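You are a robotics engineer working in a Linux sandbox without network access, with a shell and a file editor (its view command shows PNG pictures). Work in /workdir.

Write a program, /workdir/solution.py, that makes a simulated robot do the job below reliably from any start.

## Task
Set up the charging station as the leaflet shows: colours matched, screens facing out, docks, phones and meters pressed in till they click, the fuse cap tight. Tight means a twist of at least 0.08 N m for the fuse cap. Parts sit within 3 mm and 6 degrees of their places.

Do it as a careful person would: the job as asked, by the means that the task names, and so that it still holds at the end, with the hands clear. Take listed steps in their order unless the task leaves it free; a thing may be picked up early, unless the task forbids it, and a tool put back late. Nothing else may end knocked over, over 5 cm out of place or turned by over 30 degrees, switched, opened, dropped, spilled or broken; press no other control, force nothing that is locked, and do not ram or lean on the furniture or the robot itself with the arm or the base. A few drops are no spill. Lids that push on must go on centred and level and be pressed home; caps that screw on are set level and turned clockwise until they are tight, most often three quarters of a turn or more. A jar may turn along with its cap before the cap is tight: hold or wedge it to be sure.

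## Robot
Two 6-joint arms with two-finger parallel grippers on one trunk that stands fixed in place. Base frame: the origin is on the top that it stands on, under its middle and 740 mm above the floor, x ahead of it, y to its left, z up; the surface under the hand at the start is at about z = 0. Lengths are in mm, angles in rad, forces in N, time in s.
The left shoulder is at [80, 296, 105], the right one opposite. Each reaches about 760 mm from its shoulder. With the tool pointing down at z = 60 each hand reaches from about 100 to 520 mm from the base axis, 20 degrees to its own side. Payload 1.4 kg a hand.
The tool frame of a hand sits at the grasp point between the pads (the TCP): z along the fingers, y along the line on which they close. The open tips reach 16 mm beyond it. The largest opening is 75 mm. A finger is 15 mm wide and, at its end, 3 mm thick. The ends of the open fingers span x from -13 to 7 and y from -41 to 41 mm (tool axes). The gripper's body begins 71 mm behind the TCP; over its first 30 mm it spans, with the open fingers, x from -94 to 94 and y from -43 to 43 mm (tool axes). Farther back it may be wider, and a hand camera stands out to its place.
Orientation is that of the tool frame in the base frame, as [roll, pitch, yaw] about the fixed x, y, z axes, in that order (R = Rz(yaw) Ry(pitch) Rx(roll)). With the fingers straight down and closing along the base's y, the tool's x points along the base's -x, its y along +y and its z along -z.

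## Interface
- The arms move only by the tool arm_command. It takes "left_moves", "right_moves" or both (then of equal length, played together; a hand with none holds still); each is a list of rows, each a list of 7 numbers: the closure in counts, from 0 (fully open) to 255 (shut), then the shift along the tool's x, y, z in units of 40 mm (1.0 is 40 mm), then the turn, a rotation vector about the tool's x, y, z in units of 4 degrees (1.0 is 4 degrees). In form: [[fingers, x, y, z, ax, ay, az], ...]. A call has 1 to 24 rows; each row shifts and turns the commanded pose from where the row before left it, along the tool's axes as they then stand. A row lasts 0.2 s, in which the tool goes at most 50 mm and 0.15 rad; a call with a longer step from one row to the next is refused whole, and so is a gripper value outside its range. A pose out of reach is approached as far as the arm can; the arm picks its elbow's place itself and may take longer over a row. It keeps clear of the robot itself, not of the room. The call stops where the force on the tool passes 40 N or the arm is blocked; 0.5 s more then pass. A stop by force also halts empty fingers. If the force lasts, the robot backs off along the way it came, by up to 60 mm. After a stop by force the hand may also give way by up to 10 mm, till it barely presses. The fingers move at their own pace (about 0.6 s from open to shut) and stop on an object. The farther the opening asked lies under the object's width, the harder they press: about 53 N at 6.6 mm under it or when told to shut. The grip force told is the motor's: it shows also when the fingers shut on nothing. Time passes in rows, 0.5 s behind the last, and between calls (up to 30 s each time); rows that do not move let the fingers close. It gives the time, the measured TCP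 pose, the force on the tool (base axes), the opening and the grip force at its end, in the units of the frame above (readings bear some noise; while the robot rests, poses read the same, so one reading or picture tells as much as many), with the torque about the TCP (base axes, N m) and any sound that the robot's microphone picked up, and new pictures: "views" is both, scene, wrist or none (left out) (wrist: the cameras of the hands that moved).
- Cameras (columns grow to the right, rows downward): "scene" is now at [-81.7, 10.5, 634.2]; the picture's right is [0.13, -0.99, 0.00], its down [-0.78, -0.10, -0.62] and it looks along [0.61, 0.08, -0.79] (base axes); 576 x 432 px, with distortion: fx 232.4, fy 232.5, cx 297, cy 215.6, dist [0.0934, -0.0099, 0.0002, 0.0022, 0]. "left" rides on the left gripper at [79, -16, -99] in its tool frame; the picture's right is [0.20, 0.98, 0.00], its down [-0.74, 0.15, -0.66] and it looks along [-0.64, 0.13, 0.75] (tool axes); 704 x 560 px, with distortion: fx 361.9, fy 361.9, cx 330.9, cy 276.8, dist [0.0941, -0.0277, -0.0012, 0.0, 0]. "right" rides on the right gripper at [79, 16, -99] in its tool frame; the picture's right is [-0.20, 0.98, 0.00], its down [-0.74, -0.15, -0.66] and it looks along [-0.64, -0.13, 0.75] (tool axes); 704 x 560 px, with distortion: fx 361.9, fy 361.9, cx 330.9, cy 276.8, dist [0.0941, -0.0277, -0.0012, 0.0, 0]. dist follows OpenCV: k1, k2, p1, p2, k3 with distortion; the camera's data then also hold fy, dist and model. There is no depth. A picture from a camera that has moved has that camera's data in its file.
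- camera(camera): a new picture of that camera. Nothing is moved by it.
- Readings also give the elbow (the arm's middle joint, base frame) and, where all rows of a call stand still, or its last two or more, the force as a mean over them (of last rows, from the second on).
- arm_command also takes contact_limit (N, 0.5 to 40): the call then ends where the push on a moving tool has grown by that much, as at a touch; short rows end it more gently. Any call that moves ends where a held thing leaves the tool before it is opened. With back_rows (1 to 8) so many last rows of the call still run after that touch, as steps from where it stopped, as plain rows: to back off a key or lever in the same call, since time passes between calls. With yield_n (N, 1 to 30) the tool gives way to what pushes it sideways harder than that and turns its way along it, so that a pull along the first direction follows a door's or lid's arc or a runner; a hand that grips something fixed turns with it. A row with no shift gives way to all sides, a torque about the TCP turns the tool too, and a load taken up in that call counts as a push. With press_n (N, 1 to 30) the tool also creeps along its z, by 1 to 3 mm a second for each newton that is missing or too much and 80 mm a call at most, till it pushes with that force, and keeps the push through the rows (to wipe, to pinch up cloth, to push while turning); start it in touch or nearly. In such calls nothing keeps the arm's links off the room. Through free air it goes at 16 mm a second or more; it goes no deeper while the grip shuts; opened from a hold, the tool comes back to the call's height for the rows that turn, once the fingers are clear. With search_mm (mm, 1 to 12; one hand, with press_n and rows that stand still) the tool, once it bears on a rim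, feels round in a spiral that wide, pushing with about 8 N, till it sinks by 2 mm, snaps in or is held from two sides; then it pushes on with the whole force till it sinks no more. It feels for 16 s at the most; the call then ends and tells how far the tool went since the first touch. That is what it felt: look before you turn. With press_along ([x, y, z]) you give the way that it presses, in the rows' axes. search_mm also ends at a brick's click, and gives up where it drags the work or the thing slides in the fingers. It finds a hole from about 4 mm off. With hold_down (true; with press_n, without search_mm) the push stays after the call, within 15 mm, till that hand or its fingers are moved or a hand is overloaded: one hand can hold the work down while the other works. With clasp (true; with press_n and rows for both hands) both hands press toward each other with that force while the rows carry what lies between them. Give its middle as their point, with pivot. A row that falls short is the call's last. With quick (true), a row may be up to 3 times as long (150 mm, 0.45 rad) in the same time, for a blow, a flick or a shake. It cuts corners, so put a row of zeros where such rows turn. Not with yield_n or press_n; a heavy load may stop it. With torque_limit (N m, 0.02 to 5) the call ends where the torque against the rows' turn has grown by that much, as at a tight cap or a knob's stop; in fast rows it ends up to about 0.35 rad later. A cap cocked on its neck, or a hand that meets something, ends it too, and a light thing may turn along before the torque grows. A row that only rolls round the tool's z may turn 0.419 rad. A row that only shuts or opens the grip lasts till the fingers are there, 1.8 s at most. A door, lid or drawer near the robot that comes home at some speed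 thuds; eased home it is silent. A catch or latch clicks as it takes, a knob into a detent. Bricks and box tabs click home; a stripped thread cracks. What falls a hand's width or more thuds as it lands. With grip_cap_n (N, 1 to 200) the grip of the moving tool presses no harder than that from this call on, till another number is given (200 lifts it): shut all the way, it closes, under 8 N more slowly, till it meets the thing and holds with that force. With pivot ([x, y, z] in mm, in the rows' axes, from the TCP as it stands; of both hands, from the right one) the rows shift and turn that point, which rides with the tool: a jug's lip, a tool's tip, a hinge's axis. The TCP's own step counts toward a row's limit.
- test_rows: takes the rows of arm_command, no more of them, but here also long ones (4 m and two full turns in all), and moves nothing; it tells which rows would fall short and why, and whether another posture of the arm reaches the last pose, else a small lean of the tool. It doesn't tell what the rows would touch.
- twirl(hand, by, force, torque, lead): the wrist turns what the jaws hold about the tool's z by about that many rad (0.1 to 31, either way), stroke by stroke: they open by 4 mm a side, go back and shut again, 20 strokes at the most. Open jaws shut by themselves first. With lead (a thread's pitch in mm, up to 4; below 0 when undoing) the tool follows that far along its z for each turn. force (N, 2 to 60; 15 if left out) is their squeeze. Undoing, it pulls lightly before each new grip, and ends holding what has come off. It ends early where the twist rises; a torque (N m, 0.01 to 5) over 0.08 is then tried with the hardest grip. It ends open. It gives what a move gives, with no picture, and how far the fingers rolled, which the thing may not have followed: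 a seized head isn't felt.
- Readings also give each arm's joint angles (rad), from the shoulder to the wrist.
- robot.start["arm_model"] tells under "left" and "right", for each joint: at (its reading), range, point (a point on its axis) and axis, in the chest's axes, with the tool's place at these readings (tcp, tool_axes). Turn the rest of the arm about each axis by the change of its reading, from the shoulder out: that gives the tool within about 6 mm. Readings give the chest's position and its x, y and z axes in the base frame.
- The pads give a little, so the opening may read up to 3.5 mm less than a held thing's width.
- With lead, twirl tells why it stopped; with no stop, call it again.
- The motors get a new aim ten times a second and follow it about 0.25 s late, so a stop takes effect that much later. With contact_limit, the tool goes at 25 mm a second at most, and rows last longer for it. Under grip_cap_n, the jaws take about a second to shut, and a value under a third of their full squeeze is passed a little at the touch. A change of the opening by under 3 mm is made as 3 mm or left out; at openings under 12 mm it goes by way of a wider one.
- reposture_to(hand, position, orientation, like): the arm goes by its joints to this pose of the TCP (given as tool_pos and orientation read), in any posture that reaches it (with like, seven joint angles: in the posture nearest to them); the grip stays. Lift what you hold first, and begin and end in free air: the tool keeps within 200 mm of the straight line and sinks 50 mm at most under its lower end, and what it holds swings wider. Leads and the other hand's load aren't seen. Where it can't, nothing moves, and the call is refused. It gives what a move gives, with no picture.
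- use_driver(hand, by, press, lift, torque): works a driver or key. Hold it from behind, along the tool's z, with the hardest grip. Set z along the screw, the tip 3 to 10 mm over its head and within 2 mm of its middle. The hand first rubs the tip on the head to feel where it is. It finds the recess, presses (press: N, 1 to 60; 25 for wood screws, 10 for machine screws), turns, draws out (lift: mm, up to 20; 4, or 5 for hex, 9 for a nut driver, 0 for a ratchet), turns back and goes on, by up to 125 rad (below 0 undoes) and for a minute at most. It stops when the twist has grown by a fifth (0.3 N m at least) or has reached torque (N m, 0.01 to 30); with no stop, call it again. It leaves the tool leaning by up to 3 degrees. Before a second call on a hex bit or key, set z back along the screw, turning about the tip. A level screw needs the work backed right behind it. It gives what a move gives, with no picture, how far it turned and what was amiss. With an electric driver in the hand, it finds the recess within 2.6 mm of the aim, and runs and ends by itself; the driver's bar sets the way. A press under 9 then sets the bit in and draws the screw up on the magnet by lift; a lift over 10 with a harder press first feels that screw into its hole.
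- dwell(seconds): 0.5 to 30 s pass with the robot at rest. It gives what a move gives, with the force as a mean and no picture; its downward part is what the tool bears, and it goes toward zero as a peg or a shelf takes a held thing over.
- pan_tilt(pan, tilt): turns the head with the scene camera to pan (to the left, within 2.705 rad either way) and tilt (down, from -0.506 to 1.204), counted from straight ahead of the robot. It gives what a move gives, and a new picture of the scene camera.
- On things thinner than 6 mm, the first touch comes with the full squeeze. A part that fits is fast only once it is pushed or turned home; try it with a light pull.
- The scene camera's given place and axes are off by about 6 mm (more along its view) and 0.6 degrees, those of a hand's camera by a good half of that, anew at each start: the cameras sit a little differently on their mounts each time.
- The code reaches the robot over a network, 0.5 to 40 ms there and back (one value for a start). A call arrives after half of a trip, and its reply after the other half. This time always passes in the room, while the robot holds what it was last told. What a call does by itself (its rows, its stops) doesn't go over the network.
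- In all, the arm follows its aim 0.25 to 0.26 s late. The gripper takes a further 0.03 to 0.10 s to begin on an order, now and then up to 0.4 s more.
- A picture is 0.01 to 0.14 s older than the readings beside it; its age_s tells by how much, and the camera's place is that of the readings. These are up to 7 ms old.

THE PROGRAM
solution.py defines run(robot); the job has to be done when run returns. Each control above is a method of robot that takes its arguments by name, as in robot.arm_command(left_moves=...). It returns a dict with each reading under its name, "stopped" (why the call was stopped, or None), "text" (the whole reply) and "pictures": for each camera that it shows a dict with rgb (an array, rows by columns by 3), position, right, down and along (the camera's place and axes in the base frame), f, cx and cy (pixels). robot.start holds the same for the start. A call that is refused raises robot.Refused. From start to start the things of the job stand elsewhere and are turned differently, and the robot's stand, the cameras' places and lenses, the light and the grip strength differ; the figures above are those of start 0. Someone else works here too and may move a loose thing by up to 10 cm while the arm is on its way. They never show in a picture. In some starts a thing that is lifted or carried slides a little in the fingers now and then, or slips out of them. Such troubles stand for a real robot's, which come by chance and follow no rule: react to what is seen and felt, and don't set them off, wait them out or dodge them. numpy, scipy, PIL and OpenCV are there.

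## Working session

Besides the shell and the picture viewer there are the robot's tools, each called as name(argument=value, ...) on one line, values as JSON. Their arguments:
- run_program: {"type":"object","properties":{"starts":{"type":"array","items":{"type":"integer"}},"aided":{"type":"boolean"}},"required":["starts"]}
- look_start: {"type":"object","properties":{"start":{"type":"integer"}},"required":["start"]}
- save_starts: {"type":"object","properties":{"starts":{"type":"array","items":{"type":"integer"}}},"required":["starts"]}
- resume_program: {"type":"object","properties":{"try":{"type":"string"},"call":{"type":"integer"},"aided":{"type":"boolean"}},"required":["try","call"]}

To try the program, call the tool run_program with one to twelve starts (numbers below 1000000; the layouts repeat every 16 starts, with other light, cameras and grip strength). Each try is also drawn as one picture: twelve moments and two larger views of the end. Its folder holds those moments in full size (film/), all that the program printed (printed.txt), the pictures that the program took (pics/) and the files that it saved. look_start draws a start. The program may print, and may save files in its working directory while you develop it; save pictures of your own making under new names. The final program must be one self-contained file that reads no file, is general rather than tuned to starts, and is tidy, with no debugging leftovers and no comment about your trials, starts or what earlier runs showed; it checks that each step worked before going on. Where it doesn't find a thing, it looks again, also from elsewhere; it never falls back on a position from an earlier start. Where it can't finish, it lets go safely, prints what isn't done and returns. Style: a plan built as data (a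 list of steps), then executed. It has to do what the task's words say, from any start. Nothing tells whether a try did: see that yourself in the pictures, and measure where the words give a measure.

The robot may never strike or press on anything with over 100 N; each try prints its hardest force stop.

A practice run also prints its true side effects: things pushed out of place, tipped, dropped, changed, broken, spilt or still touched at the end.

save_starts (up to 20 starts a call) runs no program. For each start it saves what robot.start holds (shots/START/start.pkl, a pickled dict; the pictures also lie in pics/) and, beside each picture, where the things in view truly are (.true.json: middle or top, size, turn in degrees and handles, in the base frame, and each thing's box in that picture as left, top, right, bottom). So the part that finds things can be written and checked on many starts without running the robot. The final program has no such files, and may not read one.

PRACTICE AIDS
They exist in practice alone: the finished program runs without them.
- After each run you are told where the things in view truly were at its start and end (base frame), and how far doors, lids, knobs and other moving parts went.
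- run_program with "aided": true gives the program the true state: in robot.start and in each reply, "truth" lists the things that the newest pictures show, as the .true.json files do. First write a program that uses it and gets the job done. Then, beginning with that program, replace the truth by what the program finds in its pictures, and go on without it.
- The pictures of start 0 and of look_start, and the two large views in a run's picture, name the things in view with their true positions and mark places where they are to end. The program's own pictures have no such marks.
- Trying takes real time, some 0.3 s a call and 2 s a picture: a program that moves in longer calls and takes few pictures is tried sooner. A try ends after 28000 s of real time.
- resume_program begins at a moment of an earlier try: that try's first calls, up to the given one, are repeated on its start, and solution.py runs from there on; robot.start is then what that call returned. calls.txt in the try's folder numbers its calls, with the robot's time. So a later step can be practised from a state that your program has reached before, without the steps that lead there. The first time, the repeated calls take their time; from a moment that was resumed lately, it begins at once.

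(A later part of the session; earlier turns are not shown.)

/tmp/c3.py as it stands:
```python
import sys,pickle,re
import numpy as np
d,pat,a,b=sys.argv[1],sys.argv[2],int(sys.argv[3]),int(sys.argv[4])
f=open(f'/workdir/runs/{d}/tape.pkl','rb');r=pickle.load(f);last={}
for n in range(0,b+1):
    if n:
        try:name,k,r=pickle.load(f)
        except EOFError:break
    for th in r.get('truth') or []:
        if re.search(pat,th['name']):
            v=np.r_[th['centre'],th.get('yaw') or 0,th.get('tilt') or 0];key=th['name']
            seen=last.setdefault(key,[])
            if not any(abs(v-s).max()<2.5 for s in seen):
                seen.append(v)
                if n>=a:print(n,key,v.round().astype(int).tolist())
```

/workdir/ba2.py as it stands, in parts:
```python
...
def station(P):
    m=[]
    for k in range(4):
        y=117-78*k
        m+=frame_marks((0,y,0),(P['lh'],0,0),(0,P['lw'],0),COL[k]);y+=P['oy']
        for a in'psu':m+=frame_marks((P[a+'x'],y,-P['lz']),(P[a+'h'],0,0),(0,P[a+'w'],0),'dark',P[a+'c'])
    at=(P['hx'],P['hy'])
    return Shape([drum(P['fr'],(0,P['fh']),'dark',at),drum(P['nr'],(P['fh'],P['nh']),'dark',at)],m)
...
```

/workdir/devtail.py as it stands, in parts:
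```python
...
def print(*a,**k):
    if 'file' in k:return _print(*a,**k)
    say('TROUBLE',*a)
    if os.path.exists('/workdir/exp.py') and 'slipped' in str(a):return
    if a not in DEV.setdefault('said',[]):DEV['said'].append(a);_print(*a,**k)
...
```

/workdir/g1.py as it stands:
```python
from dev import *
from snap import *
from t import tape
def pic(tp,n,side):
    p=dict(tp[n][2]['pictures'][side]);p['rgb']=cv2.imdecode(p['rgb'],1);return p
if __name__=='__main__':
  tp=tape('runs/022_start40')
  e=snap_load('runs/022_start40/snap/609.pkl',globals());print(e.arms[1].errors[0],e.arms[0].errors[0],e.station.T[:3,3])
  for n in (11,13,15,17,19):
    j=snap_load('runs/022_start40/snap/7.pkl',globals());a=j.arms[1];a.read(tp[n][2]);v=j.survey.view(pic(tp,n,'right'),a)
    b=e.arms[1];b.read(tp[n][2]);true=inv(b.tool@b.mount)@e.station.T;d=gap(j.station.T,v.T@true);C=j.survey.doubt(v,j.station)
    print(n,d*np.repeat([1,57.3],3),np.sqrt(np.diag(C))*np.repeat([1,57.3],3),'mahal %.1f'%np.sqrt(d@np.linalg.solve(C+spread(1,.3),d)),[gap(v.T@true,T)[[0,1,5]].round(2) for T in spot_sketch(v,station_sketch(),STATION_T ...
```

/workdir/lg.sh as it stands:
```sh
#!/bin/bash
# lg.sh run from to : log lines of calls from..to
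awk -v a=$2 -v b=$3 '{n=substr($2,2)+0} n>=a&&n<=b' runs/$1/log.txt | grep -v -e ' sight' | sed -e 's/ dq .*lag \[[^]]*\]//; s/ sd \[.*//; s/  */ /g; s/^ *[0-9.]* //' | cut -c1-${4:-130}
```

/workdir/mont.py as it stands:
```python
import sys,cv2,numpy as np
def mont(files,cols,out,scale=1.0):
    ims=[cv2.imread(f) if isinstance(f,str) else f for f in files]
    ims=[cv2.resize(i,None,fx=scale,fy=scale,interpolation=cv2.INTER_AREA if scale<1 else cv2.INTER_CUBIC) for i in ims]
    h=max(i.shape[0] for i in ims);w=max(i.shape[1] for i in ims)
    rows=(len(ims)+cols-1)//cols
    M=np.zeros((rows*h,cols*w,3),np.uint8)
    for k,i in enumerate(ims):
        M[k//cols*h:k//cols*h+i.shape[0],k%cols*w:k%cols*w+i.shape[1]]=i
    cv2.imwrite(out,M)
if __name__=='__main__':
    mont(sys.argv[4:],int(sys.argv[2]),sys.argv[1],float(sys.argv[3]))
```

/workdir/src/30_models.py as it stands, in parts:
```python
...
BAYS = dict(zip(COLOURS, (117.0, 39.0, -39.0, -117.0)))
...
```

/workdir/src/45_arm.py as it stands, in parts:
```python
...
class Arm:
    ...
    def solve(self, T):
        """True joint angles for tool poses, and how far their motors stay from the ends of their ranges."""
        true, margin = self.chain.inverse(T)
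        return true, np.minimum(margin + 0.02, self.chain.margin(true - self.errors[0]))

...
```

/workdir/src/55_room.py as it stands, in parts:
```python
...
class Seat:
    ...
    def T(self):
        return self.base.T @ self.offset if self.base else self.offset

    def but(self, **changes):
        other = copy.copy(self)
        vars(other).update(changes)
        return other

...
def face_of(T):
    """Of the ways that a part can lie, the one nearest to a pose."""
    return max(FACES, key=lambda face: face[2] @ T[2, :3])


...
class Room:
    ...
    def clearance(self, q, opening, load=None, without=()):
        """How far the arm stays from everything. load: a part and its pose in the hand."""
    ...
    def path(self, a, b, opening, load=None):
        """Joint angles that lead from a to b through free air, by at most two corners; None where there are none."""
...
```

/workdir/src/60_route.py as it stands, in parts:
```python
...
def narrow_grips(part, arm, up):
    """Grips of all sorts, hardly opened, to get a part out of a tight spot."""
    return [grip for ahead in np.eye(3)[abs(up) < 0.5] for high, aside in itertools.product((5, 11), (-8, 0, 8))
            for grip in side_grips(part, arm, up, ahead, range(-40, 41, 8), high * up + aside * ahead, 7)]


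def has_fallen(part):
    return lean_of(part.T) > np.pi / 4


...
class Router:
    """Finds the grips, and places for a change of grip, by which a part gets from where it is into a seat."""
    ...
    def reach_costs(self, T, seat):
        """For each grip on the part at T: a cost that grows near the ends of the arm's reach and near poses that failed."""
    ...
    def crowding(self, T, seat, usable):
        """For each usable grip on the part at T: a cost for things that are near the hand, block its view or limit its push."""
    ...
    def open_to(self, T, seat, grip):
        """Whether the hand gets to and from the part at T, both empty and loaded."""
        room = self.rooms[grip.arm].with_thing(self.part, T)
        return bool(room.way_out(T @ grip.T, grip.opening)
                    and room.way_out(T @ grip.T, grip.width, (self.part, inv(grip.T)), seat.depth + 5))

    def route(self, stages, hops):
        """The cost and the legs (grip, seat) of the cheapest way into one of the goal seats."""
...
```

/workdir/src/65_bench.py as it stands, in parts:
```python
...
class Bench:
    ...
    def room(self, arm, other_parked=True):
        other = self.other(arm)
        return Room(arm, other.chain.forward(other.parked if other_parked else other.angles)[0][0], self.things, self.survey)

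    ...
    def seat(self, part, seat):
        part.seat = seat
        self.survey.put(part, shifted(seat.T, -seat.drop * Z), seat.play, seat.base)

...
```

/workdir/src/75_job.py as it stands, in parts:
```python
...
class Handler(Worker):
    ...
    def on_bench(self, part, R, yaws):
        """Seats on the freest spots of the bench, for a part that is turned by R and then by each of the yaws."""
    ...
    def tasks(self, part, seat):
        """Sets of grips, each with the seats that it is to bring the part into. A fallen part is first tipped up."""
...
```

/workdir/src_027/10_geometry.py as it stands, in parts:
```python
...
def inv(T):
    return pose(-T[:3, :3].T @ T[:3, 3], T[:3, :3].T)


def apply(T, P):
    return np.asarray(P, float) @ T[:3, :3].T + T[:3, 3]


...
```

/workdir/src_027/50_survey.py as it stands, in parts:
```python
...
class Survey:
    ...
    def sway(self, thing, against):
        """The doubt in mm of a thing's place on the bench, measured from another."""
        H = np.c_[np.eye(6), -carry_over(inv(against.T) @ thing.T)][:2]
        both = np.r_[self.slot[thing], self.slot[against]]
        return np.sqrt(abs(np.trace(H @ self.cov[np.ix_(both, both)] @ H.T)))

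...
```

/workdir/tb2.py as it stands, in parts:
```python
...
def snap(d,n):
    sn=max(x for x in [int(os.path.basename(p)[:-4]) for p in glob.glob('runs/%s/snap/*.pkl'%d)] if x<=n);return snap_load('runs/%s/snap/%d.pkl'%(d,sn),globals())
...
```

run_program(starts=[64,65,66,67,68,69,70,71], aided=true)

```text
start 64: the program ran to its end; ended at 618 s after 356 calls; force stops 0; side effects: none; picture: runs/030_start64/film.png
truly, at the start (base frame, mm): back rest middle [362.0, -293.0, 51.0], turned -93.0 degrees; back rest middle [406.0, -296.0, 51.0], turned -93.0 degrees; back rest middle [450.0, -298.0, 51.0], turned -93.0 degrees; back rest middle [493.0, -300.0, 51.0], turned -93.0 degrees; red dock middle [384.0, -199.0, 15.0], turned -26.0 degrees; red phone middle [417.0, 358.0, 70.0], turned -116.0 degrees; plug-in meter middle [265.0, 40.0, 41.0], turned -94.0 degrees; yellow dock middle [280.0, 263.0, 15.0], turned 63.0 degrees; yellow phone middle [511.0, 312.0, 70.0], turned -116.0 degrees; plug-in meter middle [261.0, -8.0, 41.0], turned -94.0 degrees; green dock middle [298.0, 149.0, 15.0], turned -87.0 degrees; green phone middle [371.0, 381.0, 70.0], turned -116.0 degrees; plug-in meter middle [258.0, -56.0, 41.0], turned -94.0 degrees; blue dock middle [200.0, 181.0, 14.0], turned 139.0 degrees; blue phone middle [464.0, 335.0, 70.0], turned -116.0 degrees; plug-in meter middle [254.0, -104.0, 41.0], turned -94.0 degrees
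truly, at the end (base frame, mm): back rest middle [460.0, 160.0, 59.0], turned -90.0 degrees; back rest middle [461.0, 82.0, 59.0], turned -90.0 degrees; back rest middle [460.0, 4.0, 59.0], turned -90.0 degrees; back rest middle [460.0, -74.0, 59.0], turned -89.0 degrees; fuse middle [251.0, -152.0, 24.0], turned -94.0 degrees; red dock middle [440.0, 160.0, 41.0], turned -90.0 degrees; red phone middle [417.0, 358.0, 70.0], turned -116.0 degrees; plug-in meter middle [265.0, 40.0, 41.0], turned -94.0 degrees; yellow dock middle [440.0, 82.0, 41.0], turned -89.0 degrees; yellow phone middle [511.0, 312.0, 70.0], turned -116.0 degrees; plug-in meter middle [261.0, -8.0, 41.0], turned -94.0 degrees; green dock middle [440.0, 4.0, 41.0], turned -89.0 degrees; green phone middle [371.0, 381.0, 70.0], turned -116.0 degrees; plug-in meter middle [258.0, -56.0, 41.0], turned -94.0 degrees; blue dock middle [440.0, -74.0, 41.0], turned -89.0 degrees; blue phone middle [464.0, 335.0, 70.0], turned -116.0 degrees
the blue bay's back rest: the back rest was not where it had been
the back rest gave way beside its seat; trying another way
drops 4 undone []
clock 618 calls 356 cpu 80

start 65: the program ran to its end; ended at 771 s after 401 calls; force stops 0; side effects: none; picture: runs/030_start65/film.png
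truly, at the start (base frame, mm): back rest middle [374.0, -277.0, 51.0], turned -103.0 degrees; back rest middle [417.0, -286.0, 51.0], turned -103.0 degrees; back rest middle [460.0, -296.0, 51.0], turned -103.0 degrees; back rest middle [503.0, -306.0, 51.0], turned -103.0 degrees; fuse middle [302.0, -341.0, 24.0], turned -86.0 degrees; red dock middle [316.0, 146.0, 15.0], turned -64.0 degrees; red phone middle [418.0, 257.0, 70.0], turned -93.0 degrees; plug-in meter middle [290.0, -149.0, 41.0], turned -86.0 degrees; yellow dock middle [382.0, 362.0, 15.0], turned -93.0 degrees; yellow phone middle [522.0, 252.0, 70.0], turned -93.0 degrees; plug-in meter middle [293.0, -197.0, 41.0], turned -86.0 degrees; green dock middle [128.0, 36.0, 13.0], turned -55.0 degrees; green phone middle [366.0, 260.0, 70.0], turned -93.0 degrees; plug-in meter middle [296.0, -245.0, 41.0], turned -86.0 degrees; blue dock middle [210.0, 80.0, 15.0], turned -118.0 degrees; blue phone middle [470.0, 255.0, 70.0], turned -93.0 degrees
truly, at the end (base frame, mm): back rest middle [459.0, 110.0, 59.0], turned -90.0 degrees; back rest middle [460.0, 32.0, 59.0], turned -90.0 degrees; back rest middle [460.0, -46.0, 59.0], turned -90.0 degrees; back rest middle [460.0, -124.0, 59.0], turned -90.0 degrees; fuse middle [302.0, -341.0, 24.0], turned -86.0 degrees; red dock middle [440.0, 110.0, 41.0], turned -90.0 degrees; red phone middle [418.0, 257.0, 70.0], turned -93.0 degrees; plug-in meter middle [290.0, -149.0, 41.0], turned -86.0 degrees; yellow dock middle [440.0, 32.0, 41.0], turned -89.0 degrees; yellow phone middle [522.0, 252.0, 70.0], turned -93.0 degrees; plug-in meter middle [293.0, -197.0, 41.0], turned -86.0 degrees; green dock middle [440.0, -46.0, 41.0], turned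 -91.0 degrees; green phone middle [366.0, 260.0, 70.0], turned -93.0 degrees; plug-in meter middle [296.0, -245.0, 41.0], turned -86.0 degrees; blue dock middle [440.0, -124.0, 41.0], turned -90.0 degrees; blue phone middle [471.0, 255.0, 70.0], turned -93.0 degrees
the yellow dock: the yellow dock was not where it had been
the green dock: the green dock has moved
drops 4 undone []
clock 771 calls 401 cpu 139

start 66: the program ran to its end; ended at 671 s after 384 calls; force stops 2, the hardest at 52 N; side effects: none; picture: runs/030_start66/film.png
truly, at the start (base frame, mm): back rest middle [341.0, -222.0, 51.0], turned -105.0 degrees; back rest middle [384.0, -233.0, 51.0], turned -105.0 degrees; back rest middle [426.0, -244.0, 51.0], turned -105.0 degrees; back rest middle [469.0, -255.0, 51.0], turned -105.0 degrees; red dock middle [275.0, -136.0, 15.0], turned -139.0 degrees; red phone middle [432.0, 392.0, 70.0], turned -78.0 degrees; plug-in meter middle [167.0, -33.0, 41.0], turned -77.0 degrees; yellow dock middle [317.0, 302.0, 15.0], turned -75.0 degrees; yellow phone middle [533.0, 414.0, 70.0], turned -78.0 degrees; plug-in meter middle [178.0, -80.0, 41.0], turned -77.0 degrees; green dock middle [159.0, 158.0, 15.0], turned -7.0 degrees; green phone middle [381.0, 381.0, 70.0], turned -78.0 degrees; plug-in meter middle [189.0, -126.0, 41.0], turned -77.0 degrees; blue dock middle [99.0, 143.0, 13.0], turned 158.0 degrees; blue phone middle [482.0, 403.0, 70.0], turned -78.0 degrees; plug-in meter middle [200.0, -173.0, 41.0], turned -77.0 degrees
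truly, at the end (base frame, mm): back rest middle [411.0, 210.0, 59.0], turned -90.0 degrees; back rest middle [410.0, 132.0, 59.0], turned -90.0 degrees; back rest middle [411.0, 54.0, 59.0], turned -90.0 degrees; back rest middle [410.0, -24.0, 59.0], turned -90.0 degrees; red dock middle [390.0, 210.0, 41.0], turned -90.0 degrees; red phone middle [432.0, 392.0, 70.0], turned -78.0 degrees; plug-in meter middle [167.0, -33.0, 41.0], turned -77.0 degrees; yellow dock middle [391.0, 135.0, 46.0], turned -89.0 degrees; yellow phone middle [533.0, 414.0, 70.0], turned -78.0 degrees; plug-in meter middle [178.0, -80.0, 41.0], turned -77.0 degrees; green dock middle [390.0, 54.0, 41.0], turned -90.0 degrees; green phone middle [381.0, 381.0, 70.0], turned -78.0 degrees; plug-in meter middle [189.0, -126.0, 41.0], turned -77.0 degrees; blue dock middle [390.0, -24.0, 41.0], turned -90.0 degrees; blue phone middle [482.0, 403.0, 70.0], turned -78.0 degrees; plug-in meter middle [200.0, -173.0, 41.0], turned -77.0 degrees
the way to the seat of the red dock is blocked; trying another way
the yellow dock: the yellow dock was not where it had been
the yellow dock: no grip was found for the yellow dock
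drops 4 undone ['the yellow dock']
clock 670 calls 384 cpu 92

start 67: the program ran to its end; ended at 816 s after 444 calls; force stops 0; side effects: none; picture: runs/030_start67/film.png
truly, at the start (base frame, mm): back rest middle [375.0, -260.0, 51.0], turned -91.0 degrees; back rest middle [419.0, -261.0, 51.0], turned -91.0 degrees; back rest middle [463.0, -262.0, 51.0], turned -91.0 degrees; back rest middle [507.0, -262.0, 51.0], turned -91.0 degrees; red dock middle [200.0, 158.0, 14.0], turned -149.0 degrees; red phone middle [322.0, 382.0, 70.0], turned -73.0 degrees; plug-in meter middle [282.0, 2.0, 41.0], turned -81.0 degrees; yellow dock middle [212.0, 5.0, 15.0], turned 89.0 degrees; yellow phone middle [422.0, 414.0, 70.0], turned -73.0 degrees; plug-in meter middle [290.0, -45.0, 41.0], turned -81.0 degrees; green dock middle [511.0, 110.0, 15.0], turned 2.0 degrees; green phone middle [273.0, 367.0, 70.0], turned -73.0 degrees; plug-in meter middle [298.0, -93.0, 41.0], turned -81.0 degrees; blue dock middle [296.0, 140.0, 15.0], turned 0.0 degrees; blue phone middle [372.0, 398.0, 70.0], turned -73.0 degrees; plug-in meter middle [306.0, -140.0, 41.0], turned -81.0 degrees
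truly, at the end (base frame, mm): back rest middle [461.0, 210.0, 59.0], turned -90.0 degrees; back rest middle [461.0, 132.0, 59.0], turned -90.0 degrees; back rest middle [461.0, 54.0, 59.0], turned -90.0 degrees; back rest middle [460.0, -24.0, 59.0], turned -90.0 degrees; red dock middle [440.0, 210.0, 43.0], turned -90.0 degrees; red phone middle [322.0, 382.0, 70.0], turned -73.0 degrees; plug-in meter middle [282.0, 2.0, 41.0], turned -81.0 degrees; yellow dock middle [440.0, 132.0, 41.0], turned -90.0 degrees; yellow phone middle [422.0, 414.0, 70.0], turned -73.0 degrees; plug-in meter middle [290.0, -45.0, 41.0], turned -81.0 degrees; green dock middle [440.0, 54.0, 41.0], turned -90.0 degrees; green phone middle [273.0, 367.0, 70.0], turned -73.0 degrees; plug-in meter middle [298.0, -93.0, 41.0], turned -81.0 degrees; blue dock middle [440.0, -24.0, 41.0], turned -90.0 degrees; blue phone middle [372.0, 398.0, 70.0], turned -73.0 degrees; plug-in meter middle [306.0, -140.0, 41.0], turned -81.0 degrees
the red dock: the red dock was not found
the red dock: no red dock got into its seat
the yellow dock: no grip was found for the yellow dock
drops 4 undone ['the red dock']
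clock 816 calls 444 cpu 109

start 68: the program ran to its end; ended at 743 s after 398 calls; force stops 0; side effects: none; picture: runs/030_start68/film.png
truly, at the start (base frame, mm): back rest middle [422.0, -168.0, 51.0], turned -119.0 degrees; back rest middle [461.0, -189.0, 51.0], turned -119.0 degrees; back rest middle [499.0, -211.0, 51.0], turned -119.0 degrees; back rest middle [538.0, -232.0, 51.0], turned -119.0 degrees; fuse middle [283.0, -199.0, 24.0], turned -88.0 degrees; red dock middle [248.0, 97.0, 15.0], turned 163.0 degrees; red phone middle [382.0, 363.0, 70.0], turned -83.0 degrees; plug-in meter middle [277.0, -7.0, 41.0], turned -88.0 degrees; yellow dock middle [618.0, 392.0, 13.0], turned -37.0 degrees; yellow phone middle [485.0, 377.0, 70.0], turned -83.0 degrees; plug-in meter middle [278.0, -55.0, 41.0], turned -88.0 degrees; green phone middle [331.0, 357.0, 70.0], turned -83.0 degrees; plug-in meter middle [280.0, -103.0, 41.0], turned -88.0 degrees; blue dock middle [346.0, -21.0, 15.0], turned 77.0 degrees; blue phone middle [434.0, 370.0, 70.0], turned -83.0 degrees; plug-in meter middle [282.0, -151.0, 41.0], turned -88.0 degrees
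truly, at the end (base frame, mm): back rest middle [461.0, 260.0, 59.0], turned -90.0 degrees; back rest middle [460.0, 182.0, 59.0], turned -91.0 degrees; back rest middle [460.0, 104.0, 59.0], turned -90.0 degrees; back rest middle [460.0, 26.0, 59.0], turned -90.0 degrees; red dock middle [442.0, 267.0, 52.0], turned -85.0 degrees; red phone middle [382.0, 363.0, 70.0], turned -83.0 degrees; plug-in meter middle [277.0, -7.0, 41.0], turned -88.0 degrees; yellow dock middle [440.0, 182.0, 41.0], turned -90.0 degrees; yellow phone middle [485.0, 377.0, 70.0], turned -83.0 degrees; plug-in meter middle [286.0, -54.0, 42.0], turned -88.0 degrees; green dock middle [440.0, 104.0, 41.0], turned -90.0 degrees; green phone middle [331.0, 357.0, 70.0], turned -83.0 degrees; plug-in meter middle [280.0, -103.0, 41.0], turned -88.0 degrees; blue dock middle [440.0, 26.0, 41.0], turned -90.0 degrees; blue phone middle [434.0, 370.0, 70.0], turned -83.0 degrees; plug-in meter middle [282.0, -151.0, 41.0], turned -88.0 degrees
the red bay's back rest: the fingers missed the back rest
the red dock: no grip was found for the red dock
the hand is caught; trying another way
drops 4 undone ['the red dock']
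clock 743 calls 398 cpu 98

start 69: the program ran to its end; ended at 660 s after 385 calls; force stops 0; side effects: none; picture: runs/030_start69/film.png
truly, at the start (base frame, mm): back rest middle [419.0, -289.0, 51.0], turned -88.0 degrees; back rest middle [463.0, -288.0, 51.0], turned -88.0 degrees; back rest middle [507.0, -286.0, 51.0], turned -88.0 degrees; back rest middle [551.0, -285.0, 51.0], turned -88.0 degrees; red dock middle [157.0, 0.0, 13.0], turned 86.0 degrees; red phone middle [424.0, 303.0, 70.0], turned -90.0 degrees; plug-in meter middle [319.0, -106.0, 41.0], turned -112.0 degrees; yellow dock middle [121.0, 197.0, 13.0], turned 54.0 degrees; yellow phone middle [532.0, 304.0, 70.0], turned -89.0 degrees; plug-in meter middle [301.0, -150.0, 41.0], turned -112.0 degrees; green dock middle [312.0, 180.0, 15.0], turned -134.0 degrees; green phone middle [377.0, 303.0, 70.0], turned -89.0 degrees; plug-in meter middle [282.0, -195.0, 41.0], turned -112.0 degrees; blue dock middle [243.0, 160.0, 15.0], turned -82.0 degrees; blue phone middle [480.0, 303.0, 70.0], turned -90.0 degrees; plug-in meter middle [264.0, -239.0, 41.0], turned -112.0 degrees
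truly, at the end (base frame, mm): back rest middle [459.0, 160.0, 59.0], turned -90.0 degrees; back rest middle [458.0, 82.0, 59.0], turned -90.0 degrees; back rest middle [461.0, 4.0, 59.0], turned -90.0 degrees; back rest middle [461.0, -74.0, 59.0], turned -90.0 degrees; red dock middle [440.0, 160.0, 41.0], turned -90.0 degrees; red phone middle [424.0, 303.0, 70.0], turned -89.0 degrees; plug-in meter middle [319.0, -106.0, 41.0], turned -112.0 degrees; yellow dock middle [440.0, 82.0, 41.0], turned -89.0 degrees; yellow phone middle [532.0, 304.0, 70.0], turned -89.0 degrees; plug-in meter middle [301.0, -150.0, 41.0], turned -112.0 degrees; green dock middle [440.0, 4.0, 41.0], turned -90.0 degrees; green phone middle [376.0, 303.0, 70.0], turned -89.0 degrees; plug-in meter middle [282.0, -195.0, 41.0], turned -112.0 degrees; blue dock middle [440.0, -74.0, 41.0], turned -90.0 degrees; blue phone middle [480.0, 303.0, 70.0], turned -90.0 degrees; plug-in meter middle [264.0, -239.0, 41.0], turned -112.0 degrees
the red dock: the red dock was not where it had been
drops 4 undone []
clock 660 calls 385 cpu 74

start 70: the program ran to its end; ended at 520 s after 298 calls; force stops 0; side effects: none; picture: runs/030_start70/film.png
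truly, at the start (base frame, mm): back rest middle [361.0, -229.0, 51.0], turned -76.0 degrees; back rest middle [403.0, -218.0, 51.0], turned -76.0 degrees; back rest middle [446.0, -208.0, 51.0], turned -76.0 degrees; back rest middle [489.0, -198.0, 51.0], turned -76.0 degrees; red dock middle [158.0, 90.0, 13.0], turned -114.0 degrees; red phone middle [338.0, 334.0, 70.0], turned -71.0 degrees; plug-in meter middle [261.0, 0.0, 41.0], turned -95.0 degrees; yellow dock middle [302.0, 131.0, 15.0], turned 38.0 degrees; yellow phone middle [436.0, 368.0, 70.0], turned -70.0 degrees; plug-in meter middle [257.0, -48.0, 41.0], turned -95.0 degrees; green dock middle [236.0, 166.0, 15.0], turned 109.0 degrees; green phone middle [289.0, 316.0, 70.0], turned -71.0 degrees; plug-in meter middle [252.0, -96.0, 41.0], turned -95.0 degrees; blue dock middle [204.0, 244.0, 15.0], turned 126.0 degrees; blue phone middle [387.0, 351.0, 70.0], turned -72.0 degrees; plug-in meter middle [248.0, -144.0, 41.0], turned -95.0 degrees
truly, at the end (base frame, mm): back rest middle [461.0, 210.0, 59.0], turned -90.0 degrees; back rest middle [459.0, 132.0, 59.0], turned -90.0 degrees; back rest middle [460.0, 54.0, 59.0], turned -90.0 degrees; back rest middle [460.0, -24.0, 59.0], turned -91.0 degrees; fuse middle [243.0, -192.0, 24.0], turned -95.0 degrees; red dock middle [440.0, 210.0, 41.0], turned -90.0 degrees; red phone middle [338.0, 334.0, 70.0], turned -71.0 degrees; plug-in meter middle [261.0, 0.0, 41.0], turned -95.0 degrees; yellow dock middle [440.0, 132.0, 41.0], turned -91.0 degrees; yellow phone middle [436.0, 368.0, 70.0], turned -70.0 degrees; plug-in meter middle [257.0, -48.0, 41.0], turned -95.0 degrees; green dock middle [440.0, 54.0, 41.0], turned -91.0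 degrees; green phone middle [289.0, 316.0, 70.0], turned -71.0 degrees; plug-in meter middle [252.0, -96.0, 41.0], turned -95.0 degrees; blue dock middle [440.0, -24.0, 41.0], turned -90.0 degrees; blue phone middle [387.0, 351.0, 70.0], turned -72.0 degrees
drops 4 undone []
clock 520 calls 298 cpu 57

start 71: the program ran to its end; ended at 710 s after 377 calls; force stops 0; side effects: none; picture: runs/030_start71/film.png
truly, at the start (base frame, mm): back rest middle [374.0, -179.0, 51.0], turned -60.0 degrees; back rest middle [413.0, -158.0, 51.0], turned -60.0 degrees; back rest middle [451.0, -136.0, 51.0], turned -60.0 degrees; back rest middle [489.0, -114.0, 51.0], turned -60.0 degrees; red dock middle [345.0, 387.0, 15.0], turned -166.0 degrees; red phone middle [415.0, 499.0, 70.0], turned -86.0 degrees; plug-in meter middle [223.0, 112.0, 41.0], turned -77.0 degrees; yellow dock middle [269.0, 304.0, 15.0], turned -172.0 degrees; yellow phone middle [518.0, 507.0, 70.0], turned -86.0 degrees; plug-in meter middle [234.0, 66.0, 41.0], turned -77.0 degrees; green dock middle [300.0, 191.0, 15.0], turned 137.0 degrees; green phone middle [363.0, 495.0, 70.0], turned -86.0 degrees; plug-in meter middle [245.0, 19.0, 41.0], turned -77.0 degrees; blue dock middle [327.0, 74.0, 15.0], turned 93.0 degrees; blue phone middle [466.0, 503.0, 70.0], turned -86.0 degrees; plug-in meter middle [257.0, -28.0, 41.0], turned -77.0 degrees
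truly, at the end (base frame, mm): back rest middle [460.0, 310.0, 59.0], turned -90.0 degrees; back rest middle [458.0, 232.0, 59.0], turned -90.0 degrees; back rest middle [460.0, 154.0, 59.0], turned -90.0 degrees; back rest middle [460.0, 76.0, 59.0], turned -90.0 degrees; red dock middle [440.0, 310.0, 41.0], turned -90.0 degrees; red phone middle [415.0, 499.0, 70.0], turned -86.0 degrees; plug-in meter middle [223.0, 112.0, 41.0], turned -77.0 degrees; yellow dock middle [440.0, 232.0, 41.0], turned -90.0 degrees; yellow phone middle [518.0, 507.0, 70.0], turned -86.0 degrees; plug-in meter middle [234.0, 66.0, 41.0], turned -77.0 degrees; green dock middle [440.0, 154.0, 41.0], turned -90.0 degrees; green phone middle [363.0, 495.0, 70.0], turned -86.0 degrees; plug-in meter middle [245.0, 19.0, 41.0], turned -77.0 degrees; blue dock middle [327.0, 74.0, 15.0], turned 93.0 degrees; blue phone middle [466.0, 503.0, 70.0], turned -86.0 degrees; plug-in meter middle [257.0, -28.0, 41.0], turned -77.0 degrees
the blue dock: no grip was found for the blue dock
drops 3 undone ['the blue dock']
clock 710 calls 377 cpu 118
```

```bash
cd /workdir && for s in 66 67 68 71; do echo "== $s"; grep -e ROUTE -e TROUBLE -e LOST -e 'TEXT.*force' runs/030_start$s/log.txt | grep -v 'ROUTE back' | sed 's/^ *[0-9.]* //; s/  */ /g; s/array//g' | cut -c1-150 | head -34; done
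```

```text
== 66
#127 ROUTE red dock [ 280.2 -132.96 0.89] -48 [('right', 't24 z25 w40', ([247.55, 27.98])), ('left', 't32 z25 w40', ([386.01, 215.63]))]
#140 ROUTE red dock [247.73 27.08 1.29] -0 [('left', 't32 z25 w40', ([385.72, 215.91]))]
#168 ROUTE red dock [385.82 215.94 28.91] 1 [('left', 't60 z25 w40', ([385.64, 215.95]))]
#194 TEXT arm_command stopped in row 9 (left hand): the force on the tool passed its limit at 48 N (the readings are from after the stop); the command
#195 TEXT arm_command stopped in row 5 (left hand): the force on the tool passed its limit at 52 N (the readings are from after the stop); the command
#200 ROUTE red dock [384.84 216.19 29.26] 1 [('left', 't32 z25 w40', ([384.69, 216.28]))]
#206 TROUBLE the way to the seat of the red dock is blocked; trying another way
#206 TROUBLE the way to the seat of the red dock is blocked; trying another way
#214 ROUTE red dock [244.93 448.45 1.54] 46 [('left', 't36 z25 w40', ([385.02, 216.09]))]
#246 ROUTE yellow dock [310.88 306.96 1.74] 17 [('left', 't32 z25 w40', ([386.56, 138.16]))]
#252 TROUBLE the yellow dock: the yellow dock was not where it had been
#252 ROUTE yellow dock [228.24 277.46 2.08] 23 [('left', 't32 z25 w40', ([386.47, 138.22]))]
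#263 TROUBLE the yellow dock: the yellow dock slipped out of the hand
#264 LOST yellow dock [374.15 135.56 72.76]
#305 TROUBLE the yellow dock: no grip was found for the yellow dock
#307 ROUTE green dock [156.23 159.65 1.48] 84 [('right', 't36 z25 w40', ([388.01, 60.18]))]
#340 ROUTE blue dock [ 94.3 142.71 1.56] -111 [('left', 't32 z25 w28', ([271.36, 478.54])), ('left', 't32 z25 w40', ([389.69, -17.79]))]
#352 TROUBLE the blue dock: the blue dock slipped out of the hand
#353 LOST blue dock [276.5 483.09 11.54]
#356 ROUTE blue dock [285.08 504.83 -0.48] 1 [('left', 't32 z25 w40', ([389.31, -17.44]))]
#380 TROUBLE the yellow dock: no grip was found for the yellow dock
#380 TROUBLE the yellow dock: no grip was found for the yellow dock
#380 TROUBLE the yellow dock: no grip was found for the yellow dock
#384 TROUBLE clock 670 calls 384 cpu 92
== 67
#17 ROUTE green dock [505.9 112.94 1.44] 91 [('left', 't20 z25 w28', ([292.31, 235.37])), ('left', 't32 z25 w40', ([433.64, 56.64]))]
#142 ROUTE red dock [190.85 158.37 1.71] -58 [('right', 't28 z25 w40', ([141.18, 87.84])), ('left', 't32 z25 w40', ([429.66, 215.47]))]
#157 ROUTE red dock [141.13 86.54 1.72] -41 [('left', 't32 z25 w40', ([429.91, 215.59]))]
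#174 TROUBLE the red dock: the red dock slipped out of the hand
#175 LOST red dock [431.91 214.75 43.81]
#223 TROUBLE the red dock: the red dock was not found
#223 TROUBLE the red dock: no red dock got into its seat
#227 ROUTE yellow dock [206.53 5.29 3.46] 180 [('left', 't32 z25 w28', ([216.05, 477.9 ])), ('left', 't32 z25 w40', ([431.16, 137.53]))]
#238 TROUBLE the yellow dock: the yellow dock slipped out of the hand
#239 LOST yellow dock [269.82 134.98 98.33]
#241 TROUBLE the yellow dock: no grip was found for the yellow dock
#241 TROUBLE the yellow dock: no grip was found for the yellow dock
#241 ROUTE green dock [290.61 235.81 1.37] 40 [('left', 't32 z25 w40', ([432.64, 59.61]))]
#271 ROUTE blue dock [287.59 142.61 1.18] 91 [('left', 't28 z25 w40', ([190.67, 87.91])), ('left', 't28 z25 w40', ([433.83, -18.47]))]
#284 ROUTE blue dock [190.54 88.96 1.76] 39 [('left', 't28 z25 w40', ([190.72, 117.83])), ('left', 't28 z25 w40', ([433.84, -18.56]))]
#298 ROUTE blue dock [190.47 118.63 1.65] 39 [('left', 't24 z25 w40', ([190.74, 147.8 ])), ('left', 't28 z25 w40', ([433.85, -18.6 ]))]
#312 ROUTE blue dock [190.77 148.73 1.58] 39 [('right', 't24 z25 w28', ([ 265.74, -242.23])), ('right', 't32 z25 w40', ([433.86, -18.62]))]
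#329 ROUTE blue dock [ 263.73 -242.95 1.73] -40 [('right', 't32 z25 w40', ([433.87, -18.55]))]
#402 TROUBLE the red dock: the red dock was not found
#402 TROUBLE the red dock: no red dock got into its seat
#402 TROUBLE the red dock: no red dock got into its seat
#402 ROUTE yellow dock [255.69 99.83 2.08] -94 [('left', 't32 z25 w40', ([430.65, 137.37]))]
#444 TROUBLE clock 816 calls 444 cpu 109
== 68
#23 TROUBLE the red bay's back rest: the fingers missed the back rest
#148 ROUTE red dock [266.8 91.21 1.36] -108 [('left', 't32 z25 w40', ([461.33, 251.46]))]
#158 TROUBLE the red dock: the red dock slipped out of the hand
#159 LOST red dock [449.56 251.79 73.81]
#161 TROUBLE the red dock: no grip was found for the red dock
#161 TROUBLE the red dock: no grip was found for the red dock
#163 ROUTE yellow dock [642.11 381.63 -4.17] 52 [('left', 't44 z25 w28', ([318.15, 94.43])), ('left', 't36 z25 w40', ([459.86, 172.81]))]
#171 TROUBLE the hand is caught; trying another way
#180 ROUTE yellow dock [642.11 382.2 0.83] 47 [('left', 't44 z25 w28', ([192.85, 34.52])), ('left', 't36 z25 w40', ([459.54, 172.9 ]))]
#192 TROUBLE the yellow dock: the yellow dock slipped out of the hand
#193 LOST yellow dock [319.28 67.81 93.08]
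#197 ROUTE yellow dock [344.83 87.95 16.62] -153 [('right', 't93 z17 w40', ([ 317.73, -252.49])), ('right', 't66 z17 w40', ([195.42, -90.41]))]
#213 ROUTE yellow dock [ 316.72 -252.42 16.18] 167 [('right', 't66 z17 w40', ([195.41, -30.47]))]
#228 ROUTE yellow dock [194.36 -29.82 0.48] 121 [('right', 't32 z25 w40', ([242.65, 64.28])), ('left', 't36 z25 w40', ([459.38, 172.62]))]
#244 ROUTE yellow dock [241.46 63.05 2.17] 1 [('left', 't36 z25 w40', ([459.7 , 172.65]))]
#275 ROUTE green dock [179.05 362.46 0.72] -168 [('left', 't0 z25 w28', ([317.85, 214.35])), ('left', 't36 z25 w40', ([458.03, 94.72]))]
#289 TROUBLE the green dock: the green dock slipped out of the hand
#290 LOST green dock [315.39 219.37 26.63]
#292 ROUTE green dock [291.43 250.36 0.45] 58 [('left', 't36 z25 w40', ([457.96, 94.47]))]
#318 ROUTE blue dock [361.31 -29.17 3.19] 166 [('right', 't12 z24 w40', ([192.81, 4.1 ])), ('left', 't32 z25 w40', ([456.39, 16.47]))]
#328 TROUBLE the blue dock: the blue dock slipped out of the hand
#329 LOST blue dock [269.91 -45.49 99.75]
#331 ROUTE blue dock [212.08 -84.73 14.57] 174 [('left', 't63 z17 w40', ([288.11, 121.46]))]
#349 ROUTE blue dock [290.19 123.67 0.9 ] -150 [('right', 't20 z25 w40', ([192.39, 4.2 ])), ('left', 't32 z25 w40', ([455.99, 16.58]))]
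#365 ROUTE blue dock [192.15 3.68 1.06] -40 [('left', 't32 z25 w40', ([455.96, 16.64]))]
#394 TROUBLE the red dock: no grip was found for the red dock
#394 TROUBLE the red dock: no grip was found for the red dock
#394 TROUBLE the red dock: no grip was found for the red dock
#398 TROUBLE clock 743 calls 398 cpu 98
== 71
#178 ROUTE red dock [346.81 395.7 1.45] -74 [('left', 't24 z25 w40', ([178.33, 11.66])), ('left', 't32 z25 w40', ([442.03, 319.26]))]
#191 ROUTE red dock [177.93 11.9 1.27] -40 [('left', 't32 z25 w40', ([441.55, 319.31]))]
#201 TROUBLE the red dock: the red dock slipped out of the hand
#202 LOST red dock [410.18 255.18 74.3 ]
#204 ROUTE red dock [382.34 179.43 54.99] -11 [('left', 't63 z17 w28', ([273.23, 434.38]))]
#223 ROUTE red dock [280.01 427.14 2.21] -124 [('left', 't24 z25 w40', ([227.25, 461.9 ])), ('left', 't32 z25 w40', ([440.62, 319.56]))]
#237 ROUTE red dock [226.13 460.88 1.86] -39 [('left', 't32 z25 w40', ([440.58, 319.57]))]
#266 ROUTE yellow dock [269.49 309.56 2.11] -81 [('left', 't36 z25 w40', ([442.11, 241.61]))]
#277 TROUBLE the yellow dock: the yellow dock slipped out of the hand
#278 LOST yellow dock [428.04 242.7 56.38]
#289 ROUTE yellow dock [292.45 313.16 16.32] 85 [('left', 't63 z17 w40', ([301.98, 396.56]))]
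#305 ROUTE yellow dock [299.3 406.69 2.28] 90 [('left', 't36 z25 w40', ([442.06, 241.63]))]
#330 ROUTE green dock [303.64 197.48 0.84] -132 [('left', 't32 z25 w28', ([326.95, 401.95])), ('left', 't32 z25 w40', ([443.78, 163.7 ]))]
#341 TROUBLE the green dock: the green dock slipped out of the hand
#342 LOST green dock [328.37 405.46 16.02]
#345 ROUTE green dock [333.05 398.56 1.17] -60 [('left', 't32 z25 w40', ([443.76, 163.56]))]
#373 TROUBLE the blue dock: no grip was found for the blue dock
#373 TROUBLE the blue dock: no grip was found for the blue dock
#373 TROUBLE the blue dock: no grip was found for the blue dock
#373 TROUBLE the blue dock: no grip was found for the blue dock
#373 TROUBLE the blue dock: no grip was found for the blue dock
#373 TROUBLE the blue dock: no grip was found for the blue dock
#377 TROUBLE clock 710 calls 377 cpu 118
```

```bash
cd /workdir && cat pk.py; ls runs/030_start66/dbg | tr '\n' ' ' | sed 's/.jpg//g' | cut -c400-900; ./lg.sh 030_start66 263 306 110 | grep -v ' move ' | grep -v 'fit station' | head -20
```

```text
import sys,os
from mont import mont
fs=[]
for a in sys.argv[3:]:
    d,ns=a.split(':');d='runs/%s/dbg/'%(d if '_' in d else sorted(x for x in os.listdir('runs') if x.endswith('_start'+d))[-1]);al=sorted(os.listdir(d))
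    fs+=[d+min(al,key=lambda f:abs(int(f[:4])-int(n))) for n in ns.split(',')]
print([f[-8:-4] for f in fs]);mont(fs,int(sys.argv[1]),'v/a.png',float(sys.argv[2]))
 0226 0231 0239 0242 0244 0246 0248 0250 0252 0254 0255 0259 0266 0268 0270 0273 0278 0283 0287 0289 0291 0295 0297 0299 0303 0305 0307 0311 0312 0316 0319 0322 0326 0333 0336 0340 0342 0343 0346 0350 0356 0358 0359 0363 0367 0370 0371 0377 0380 
#263 TROUBLE the yellow dock: the yellow dock slipped out of the hand
#264 fingers 51.1 51.6 0.0
#264 LOST yellow dock [374.15 135.56 72.76]
#305 fit yellow dock ok 52 1.00 [ 0. -0.03 -0.05 -0.31 -0.14 0.25]
#305 TROUBLE the yellow dock: no grip was found for the yellow dock
#305 STEP the green dock
```

```bash
cd /workdir && python pk.py 3 0.62 030_start66:266,268,305 030_start68:161 030_start71:373,370
```

```text
['0266', '0268', '0305', '0161', '0373', '0371']
```

View /workdir/v/a.png

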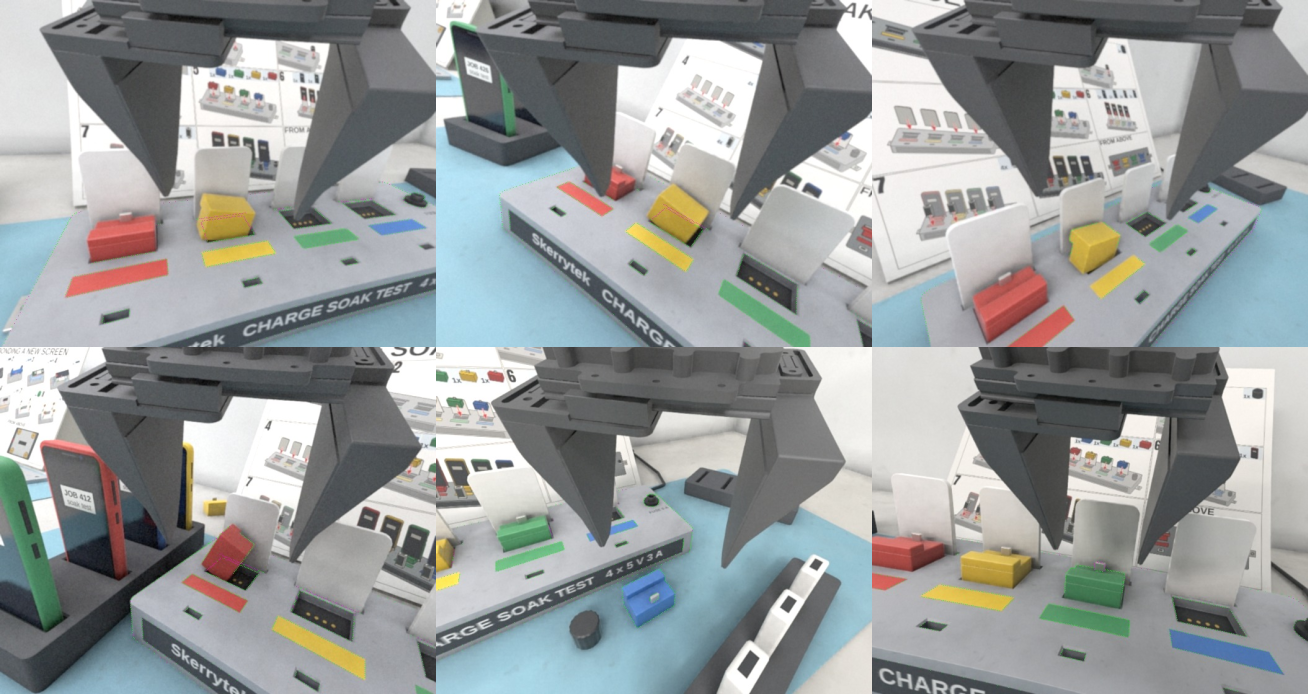

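```bash
cd /workdir && cat > /tmp/d7.py <<'E'
import sys;sys.path.insert(0,'/workdir')
from tb2 import *
for d,n,bay in (('030_start66',305,'yellow'),('030_start68',161,'red')):
    j=snap(d,n);part=j.docks[bay];L=inv(j.station.T)@part.T
    print(d,'axes x',L[:3,0],'z',L[:3,2],'mid',apply(L,part.middle)-(31,BAYS[bay],0),'low',apply(L,part.corners)[:,2].min(),'fallen',has_fallen(part))
    rooms={a:j.room(a) for a in j.arms}
    for grips,goals in j.tasks(part,j.seats['dock',bay]):
        r=Router(part,grips,goals,rooms,j.setbacks);c=r.reach_costs(part.T,part.seat);c2=r.crowding(part.T,part.seat,np.isfinite(c))
        print(len(grips),'reach',np.isfinite(c).sum(),'clear',np.isfinite(c2).sum(),'open',sum(r.open_to(part.T,part.seat,g) for g,k in zip(grips,c2) if np.isfinite(k)),'open deep',sum(r.open_to(part.T,part.seat.but(depth=10),g) for g,k in zip(grips,c2) if np.isfinite(k)))
        print([int(rooms[g.arm].clearance(g.arm.solve(part.T@g.T)[0],g.opening,without=[part])[0]) for g,k in zip(grips,c) if np.isfinite(k) and g.width>35][:60])
E
python /tmp/d7.py; ./lg.sh 030_start66 150 200 110 | grep -v -e 'fit station' -e ' held ' -e ' move '; python /tmp/c3.py 030_start66 'yellow dock' 260 310 | tail -3; python /tmp/c3.py 030_start68 'red dock' 150 170 | tail -2
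```

```text
030_start66 axes x [ 0.01  0.21 -0.98] z [1.   0.02 0.02] mid [ 0.44  3.56 10.76] low -7.15607876727864 fallen True
84 reach 7 clear 0 open 0 open deep 0
[-1, -1, -1, -2, -1, -1, -1]
030_start68 axes x [ 0.09 -0.92 -0.37] z [ 0.99  0.13 -0.08] mid [ 1.6   6.76 15.67] low -8.156790257757525 fallen True
84 reach 2 clear 0 open 0 open deep 0
[]
#151 miss [-14.42 -3.68 45.71 -0.51 0.16 0.67] depth 8.5 F [ 2.2 -1.4 1.1]
#154 miss [-1.04 -0.13 15.93 0.04 -0.33 -0.17] depth 8.5 F [0. 0.4 1.4]
#156 lower [ 0.82 -0.5 -4.76] F [-1.9 0.2 -0.3]
#156 miss [ 0.62 -0.2 3.7 0.58 1.19 -0.07] depth 8.5 F [-1.9 0.2 -0.3]
#158 press 6 [-0.41 0.1 -0.48] F [ 0.6 -0.1 9.8] 
#159 press 10 [-1.67 0.38 -1.58] F [-0.1 -0.8 14.2] 
#161 press 14 [-8.21 1.12 -6.45] F [-0.8 -0.5 16.2] left
#162 press 18 [-14.06 2.43 -14.73] F [ 2.1 -2.3 36.2] 
#163 press 14.0 [-8.87 0.83 -8.33] F [-0.8 1.4 17.4] 
#165 miss [-1.06 -0.21 -1.74 -0.27 -0.07 -1.35] depth 8.5 F [-1.7 0. 3.7]
#167 fingers 51.4 51.4 0.1
#168 fit red dock ok 86 0.84 [ 0.71 -0. -0.88 -0.16 0.36 0.06]
#168 ROUTE red dock [385.82 215.94 28.91] 1 [('left', 't60 z25 w40', array([385.64, 215.95]))]
#170 fit red dock ok 84 0.92 [ 0.99 -0.02 -0.14 -0.51 0.82 -0.7 ]
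#171 fit back rest ok 83 1.00 [ 0.65 0.25 0.12 -0.08 0.34 -0.31]
#171 fit back rest ok 109 0.93 [-0.17 -0.71 -0.89 -0.09 0.98 -0.03]
#171 fit red dock ok 89 1.00 [ 0.51 -0.01 -0.12 -0.27 0.81 -0.51]
#173 fingers 0 38.9 50.2
#177 miss [-16.96 -0.32 24.53 0.45 1.91 -0.2 ] depth 8.5 F [ 1.4 -1.3 1. ]
#180 fit back rest ok 62 1.00 [ 1.18 -0.13 0.67 -0.26 0.3 -0.26]
#180 fit back rest ok 138 0.82 [ 0.23 -0.34 -0.16 0.4 0.61 0.05]
#180 miss [-2.12 1.52 14.27 0.08 0.36 0.65] depth 8.5 F [-0.4 0.3 1.6]
#184 lower [-0.03 0.63 -3.46] F [-1.3 0.6 1. ]
#184 miss [ 0.83 -0.52 5.39 0.64 1.03 0.07] depth 8.5 F [-1.3 0.6 1. ]
#186 press 6 [-0.09 -0.83 -0.03] F [ 2. -0.2 7.2] 
#187 press 10 [-1.88 -0.49 -2.97] F [ 2.5 -0.8 11.5] 
#188 TEXT arm_command stopped in row 3 (left hand): the arm was blocked; the commanded pose is now the measure
#188 press 14 [ 0.93 -0.91 0.31] F [-6.2 0.2 6.6] stopped in row 3 (left hand): the arm was blocked; the comma
#189 TEXT arm_command stopped in row 6 (left hand): the arm was blocked; the commanded pose is now the measure
#189 press 18 [ 0.44 -1.13 0.83] F [-7.1 0.9 5.9] stopped in row 6 (left hand): the arm was blocked; the comma
#190 TEXT arm_command stopped in row 7 (left hand): the arm was blocked; the commanded pose is now the measure
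#190 press 22 [-1.14 -1.53 1.13] F [-5. 2.4 4.8] stopped in row 7 (left hand): the arm was blocked; the comman
#191 TEXT arm_command stopped in row 8 (left hand): the arm was blocked; the commanded pose is now the measure
#191 press 26 [-2.83 -2.35 -0.65] F [1.4 1.7 3.2] stopped in row 8 (left hand): the arm was blocked; the comma
#192 TEXT arm_command stopped in row 9 (left hand): the arm was blocked; the commanded pose is now the measure
#192 press 30 [-8.35 -1.88 -4.34] F [31.3 -4.6 -9. ] stopped in row 9 (left hand): the arm was blocked; the co
#193 TEXT arm_command stopped in row 9 (left hand): the arm was blocked; the commanded pose is now the measure
#193 press 34 [-9.15 -1.96 -4.07] F [ 36. -4.5 -10.6] stopped in row 9 (left hand): the arm was blocked; the c
#194 TEXT arm_command stopped in row 9 (left hand): the force on the tool passed its limit at 48 N (the readin
#194 press 38 [-22.91 4.82 -0.06] F [-6.2 3.4 10.7] stopped in row 9 (left hand): the force on the tool passed
#195 TEXT arm_command stopped in row 5 (left hand): the force on the tool passed its limit at 52 N (the readin
#195 press 33.5 [-1.27 -0.26 -0.8 ] F [-0.5 0.5 1.7] stopped in row 5 (left hand): the force on the tool passe
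#197 fit back rest ok 88 0.85 [ 0.58 -0.13 0.69 -0.51 0.53 0.38]
#197 miss [-0.54 0.5 0.81 -0.55 -2.3 1.08] depth 8.5 F [-1. -0.3 -0.6]
#199 fingers 51.1 51.1 0.1
#200 fit red dock ok 82 0.78 [ 0.53 -0.31 -0.45 -0.26 0.7 -0.41]
#200 ROUTE red dock [384.84 216.19 29.26] 1 [('left', 't32 z25 w40', array([384.69, 216.28]))]
260 yellow dock [234, 276, 53, -69, 0]
262 yellow dock [391, 135, 46, -89, 90]
156 red dock [422, 253, 86, -94, 1]
157 red dock [442, 267, 52, -85, 90]
```

```bash
cd /workdir && cat > /tmp/d7.py <<'E'
import sys;sys.path.insert(0,'/workdir')
from tb2 import *
for d,n,bay in (('030_start66',305,'yellow'),('030_start68',161,'red'),('030_start67',241,'yellow'),('030_start71',373,'blue')):
    j=snap(d,n);part=j.docks[bay];L=inv(j.station.T)@part.T;face=face_of(part.T)
    print(d,'axes x',L[:3,0],'z',L[:3,2],'mid',apply(L,part.middle)-(31,BAYS[bay],0),'low',apply(L,part.corners)[:,2].min(),'fallen',has_fallen(part),j.survey.sway(part,j.station))
    rooms={a:j.room(a) for a in j.arms}
    grips = [grip for arm in j.arms for grip in narrow_grips(part, arm, face[2])]
    r=Router(part,grips,j.on_bench(part, face, range(0, 360, 60)),rooms,j.setbacks);c=r.reach_costs(part.T,part.seat);c2=r.crowding(part.T,part.seat,np.isfinite(c))
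    print(len(grips),'reach',np.isfinite(c).sum(),'clear',np.isfinite(c2).sum(),'open',sum(r.open_to(part.T,part.seat,g) for g,k in zip(grips,c2) if np.isfinite(k)),'open deep',sum(r.open_to(part.T,part.seat.but(depth=10),g) for g,k in zip(grips,c2) if np.isfinite(k)))
    print(sorted([int(rooms[g.arm].clearance(g.arm.solve(part.T@g.T)[0],g.opening,without=[part])[0]) for g,k in zip(grips,c) if np.isfinite(k)])[::-1][:20])
    part.seat=part.seat.but(depth=10);print(r.route((),1)[0])
E
python /tmp/d7.py; python pk.py 3 0.62 030_start67:241,284,223
```

```text
030_start66 axes x [ 0.01  0.21 -0.98] z [1.   0.02 0.02] mid [ 0.44  3.56 10.76] low -7.15607876727864 fallen True 1.0340098968847935
528 reach 145 clear 10 open 0 open deep 10
[3, 3, 3, 3, 3, 3, 3, 3, 3, 3, 0, 0, 0, -1, -1, -1, -1, -1, -1, -1]
2.448285963094253
030_start68 axes x [ 0.09 -0.92 -0.37] z [ 0.99  0.13 -0.08] mid [ 1.6   6.76 15.67] low -8.156790257757525 fallen True 0.7814742337288639
528 reach 56 clear 5 open 0 open deep 2
[5, 2, 1, 1, 1, 0, 0, -1, -1, -1, -1, -1, -1, -1, -1, -1, -1, -1, -1, -2]
2.77456083087624
030_start67 axes x [-0.09 -1.    0.  ] z [-0.  0.  1.] mid [-175.35  -34.2   -22.15] low -35.51841558947705 fallen False 0.5958994760347639
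528 reach 265 clear 7 open 0 open deep 0
[2, 2, 2, 1, 1, 1, 1, 0, 0, 0, 0, 0, 0, 0, 0, 0, 0, 0, 0, 0]
inf
030_start71 axes x [-1.   -0.05 -0.  ] z [-0. -0.  1.] mid [-112.37   -2.38  -21.93] low -35.29233935081405 fallen False 0.5472744711070452
528 reach 163 clear 71 open 0 open deep 0
[12, 12, 12, 11, 11, 11, 10, 10, 10, 10, 10, 10, 10, 9, 9, 8, 8, 8, 8, 7]
inf
['0241', '0284', '0223']
```

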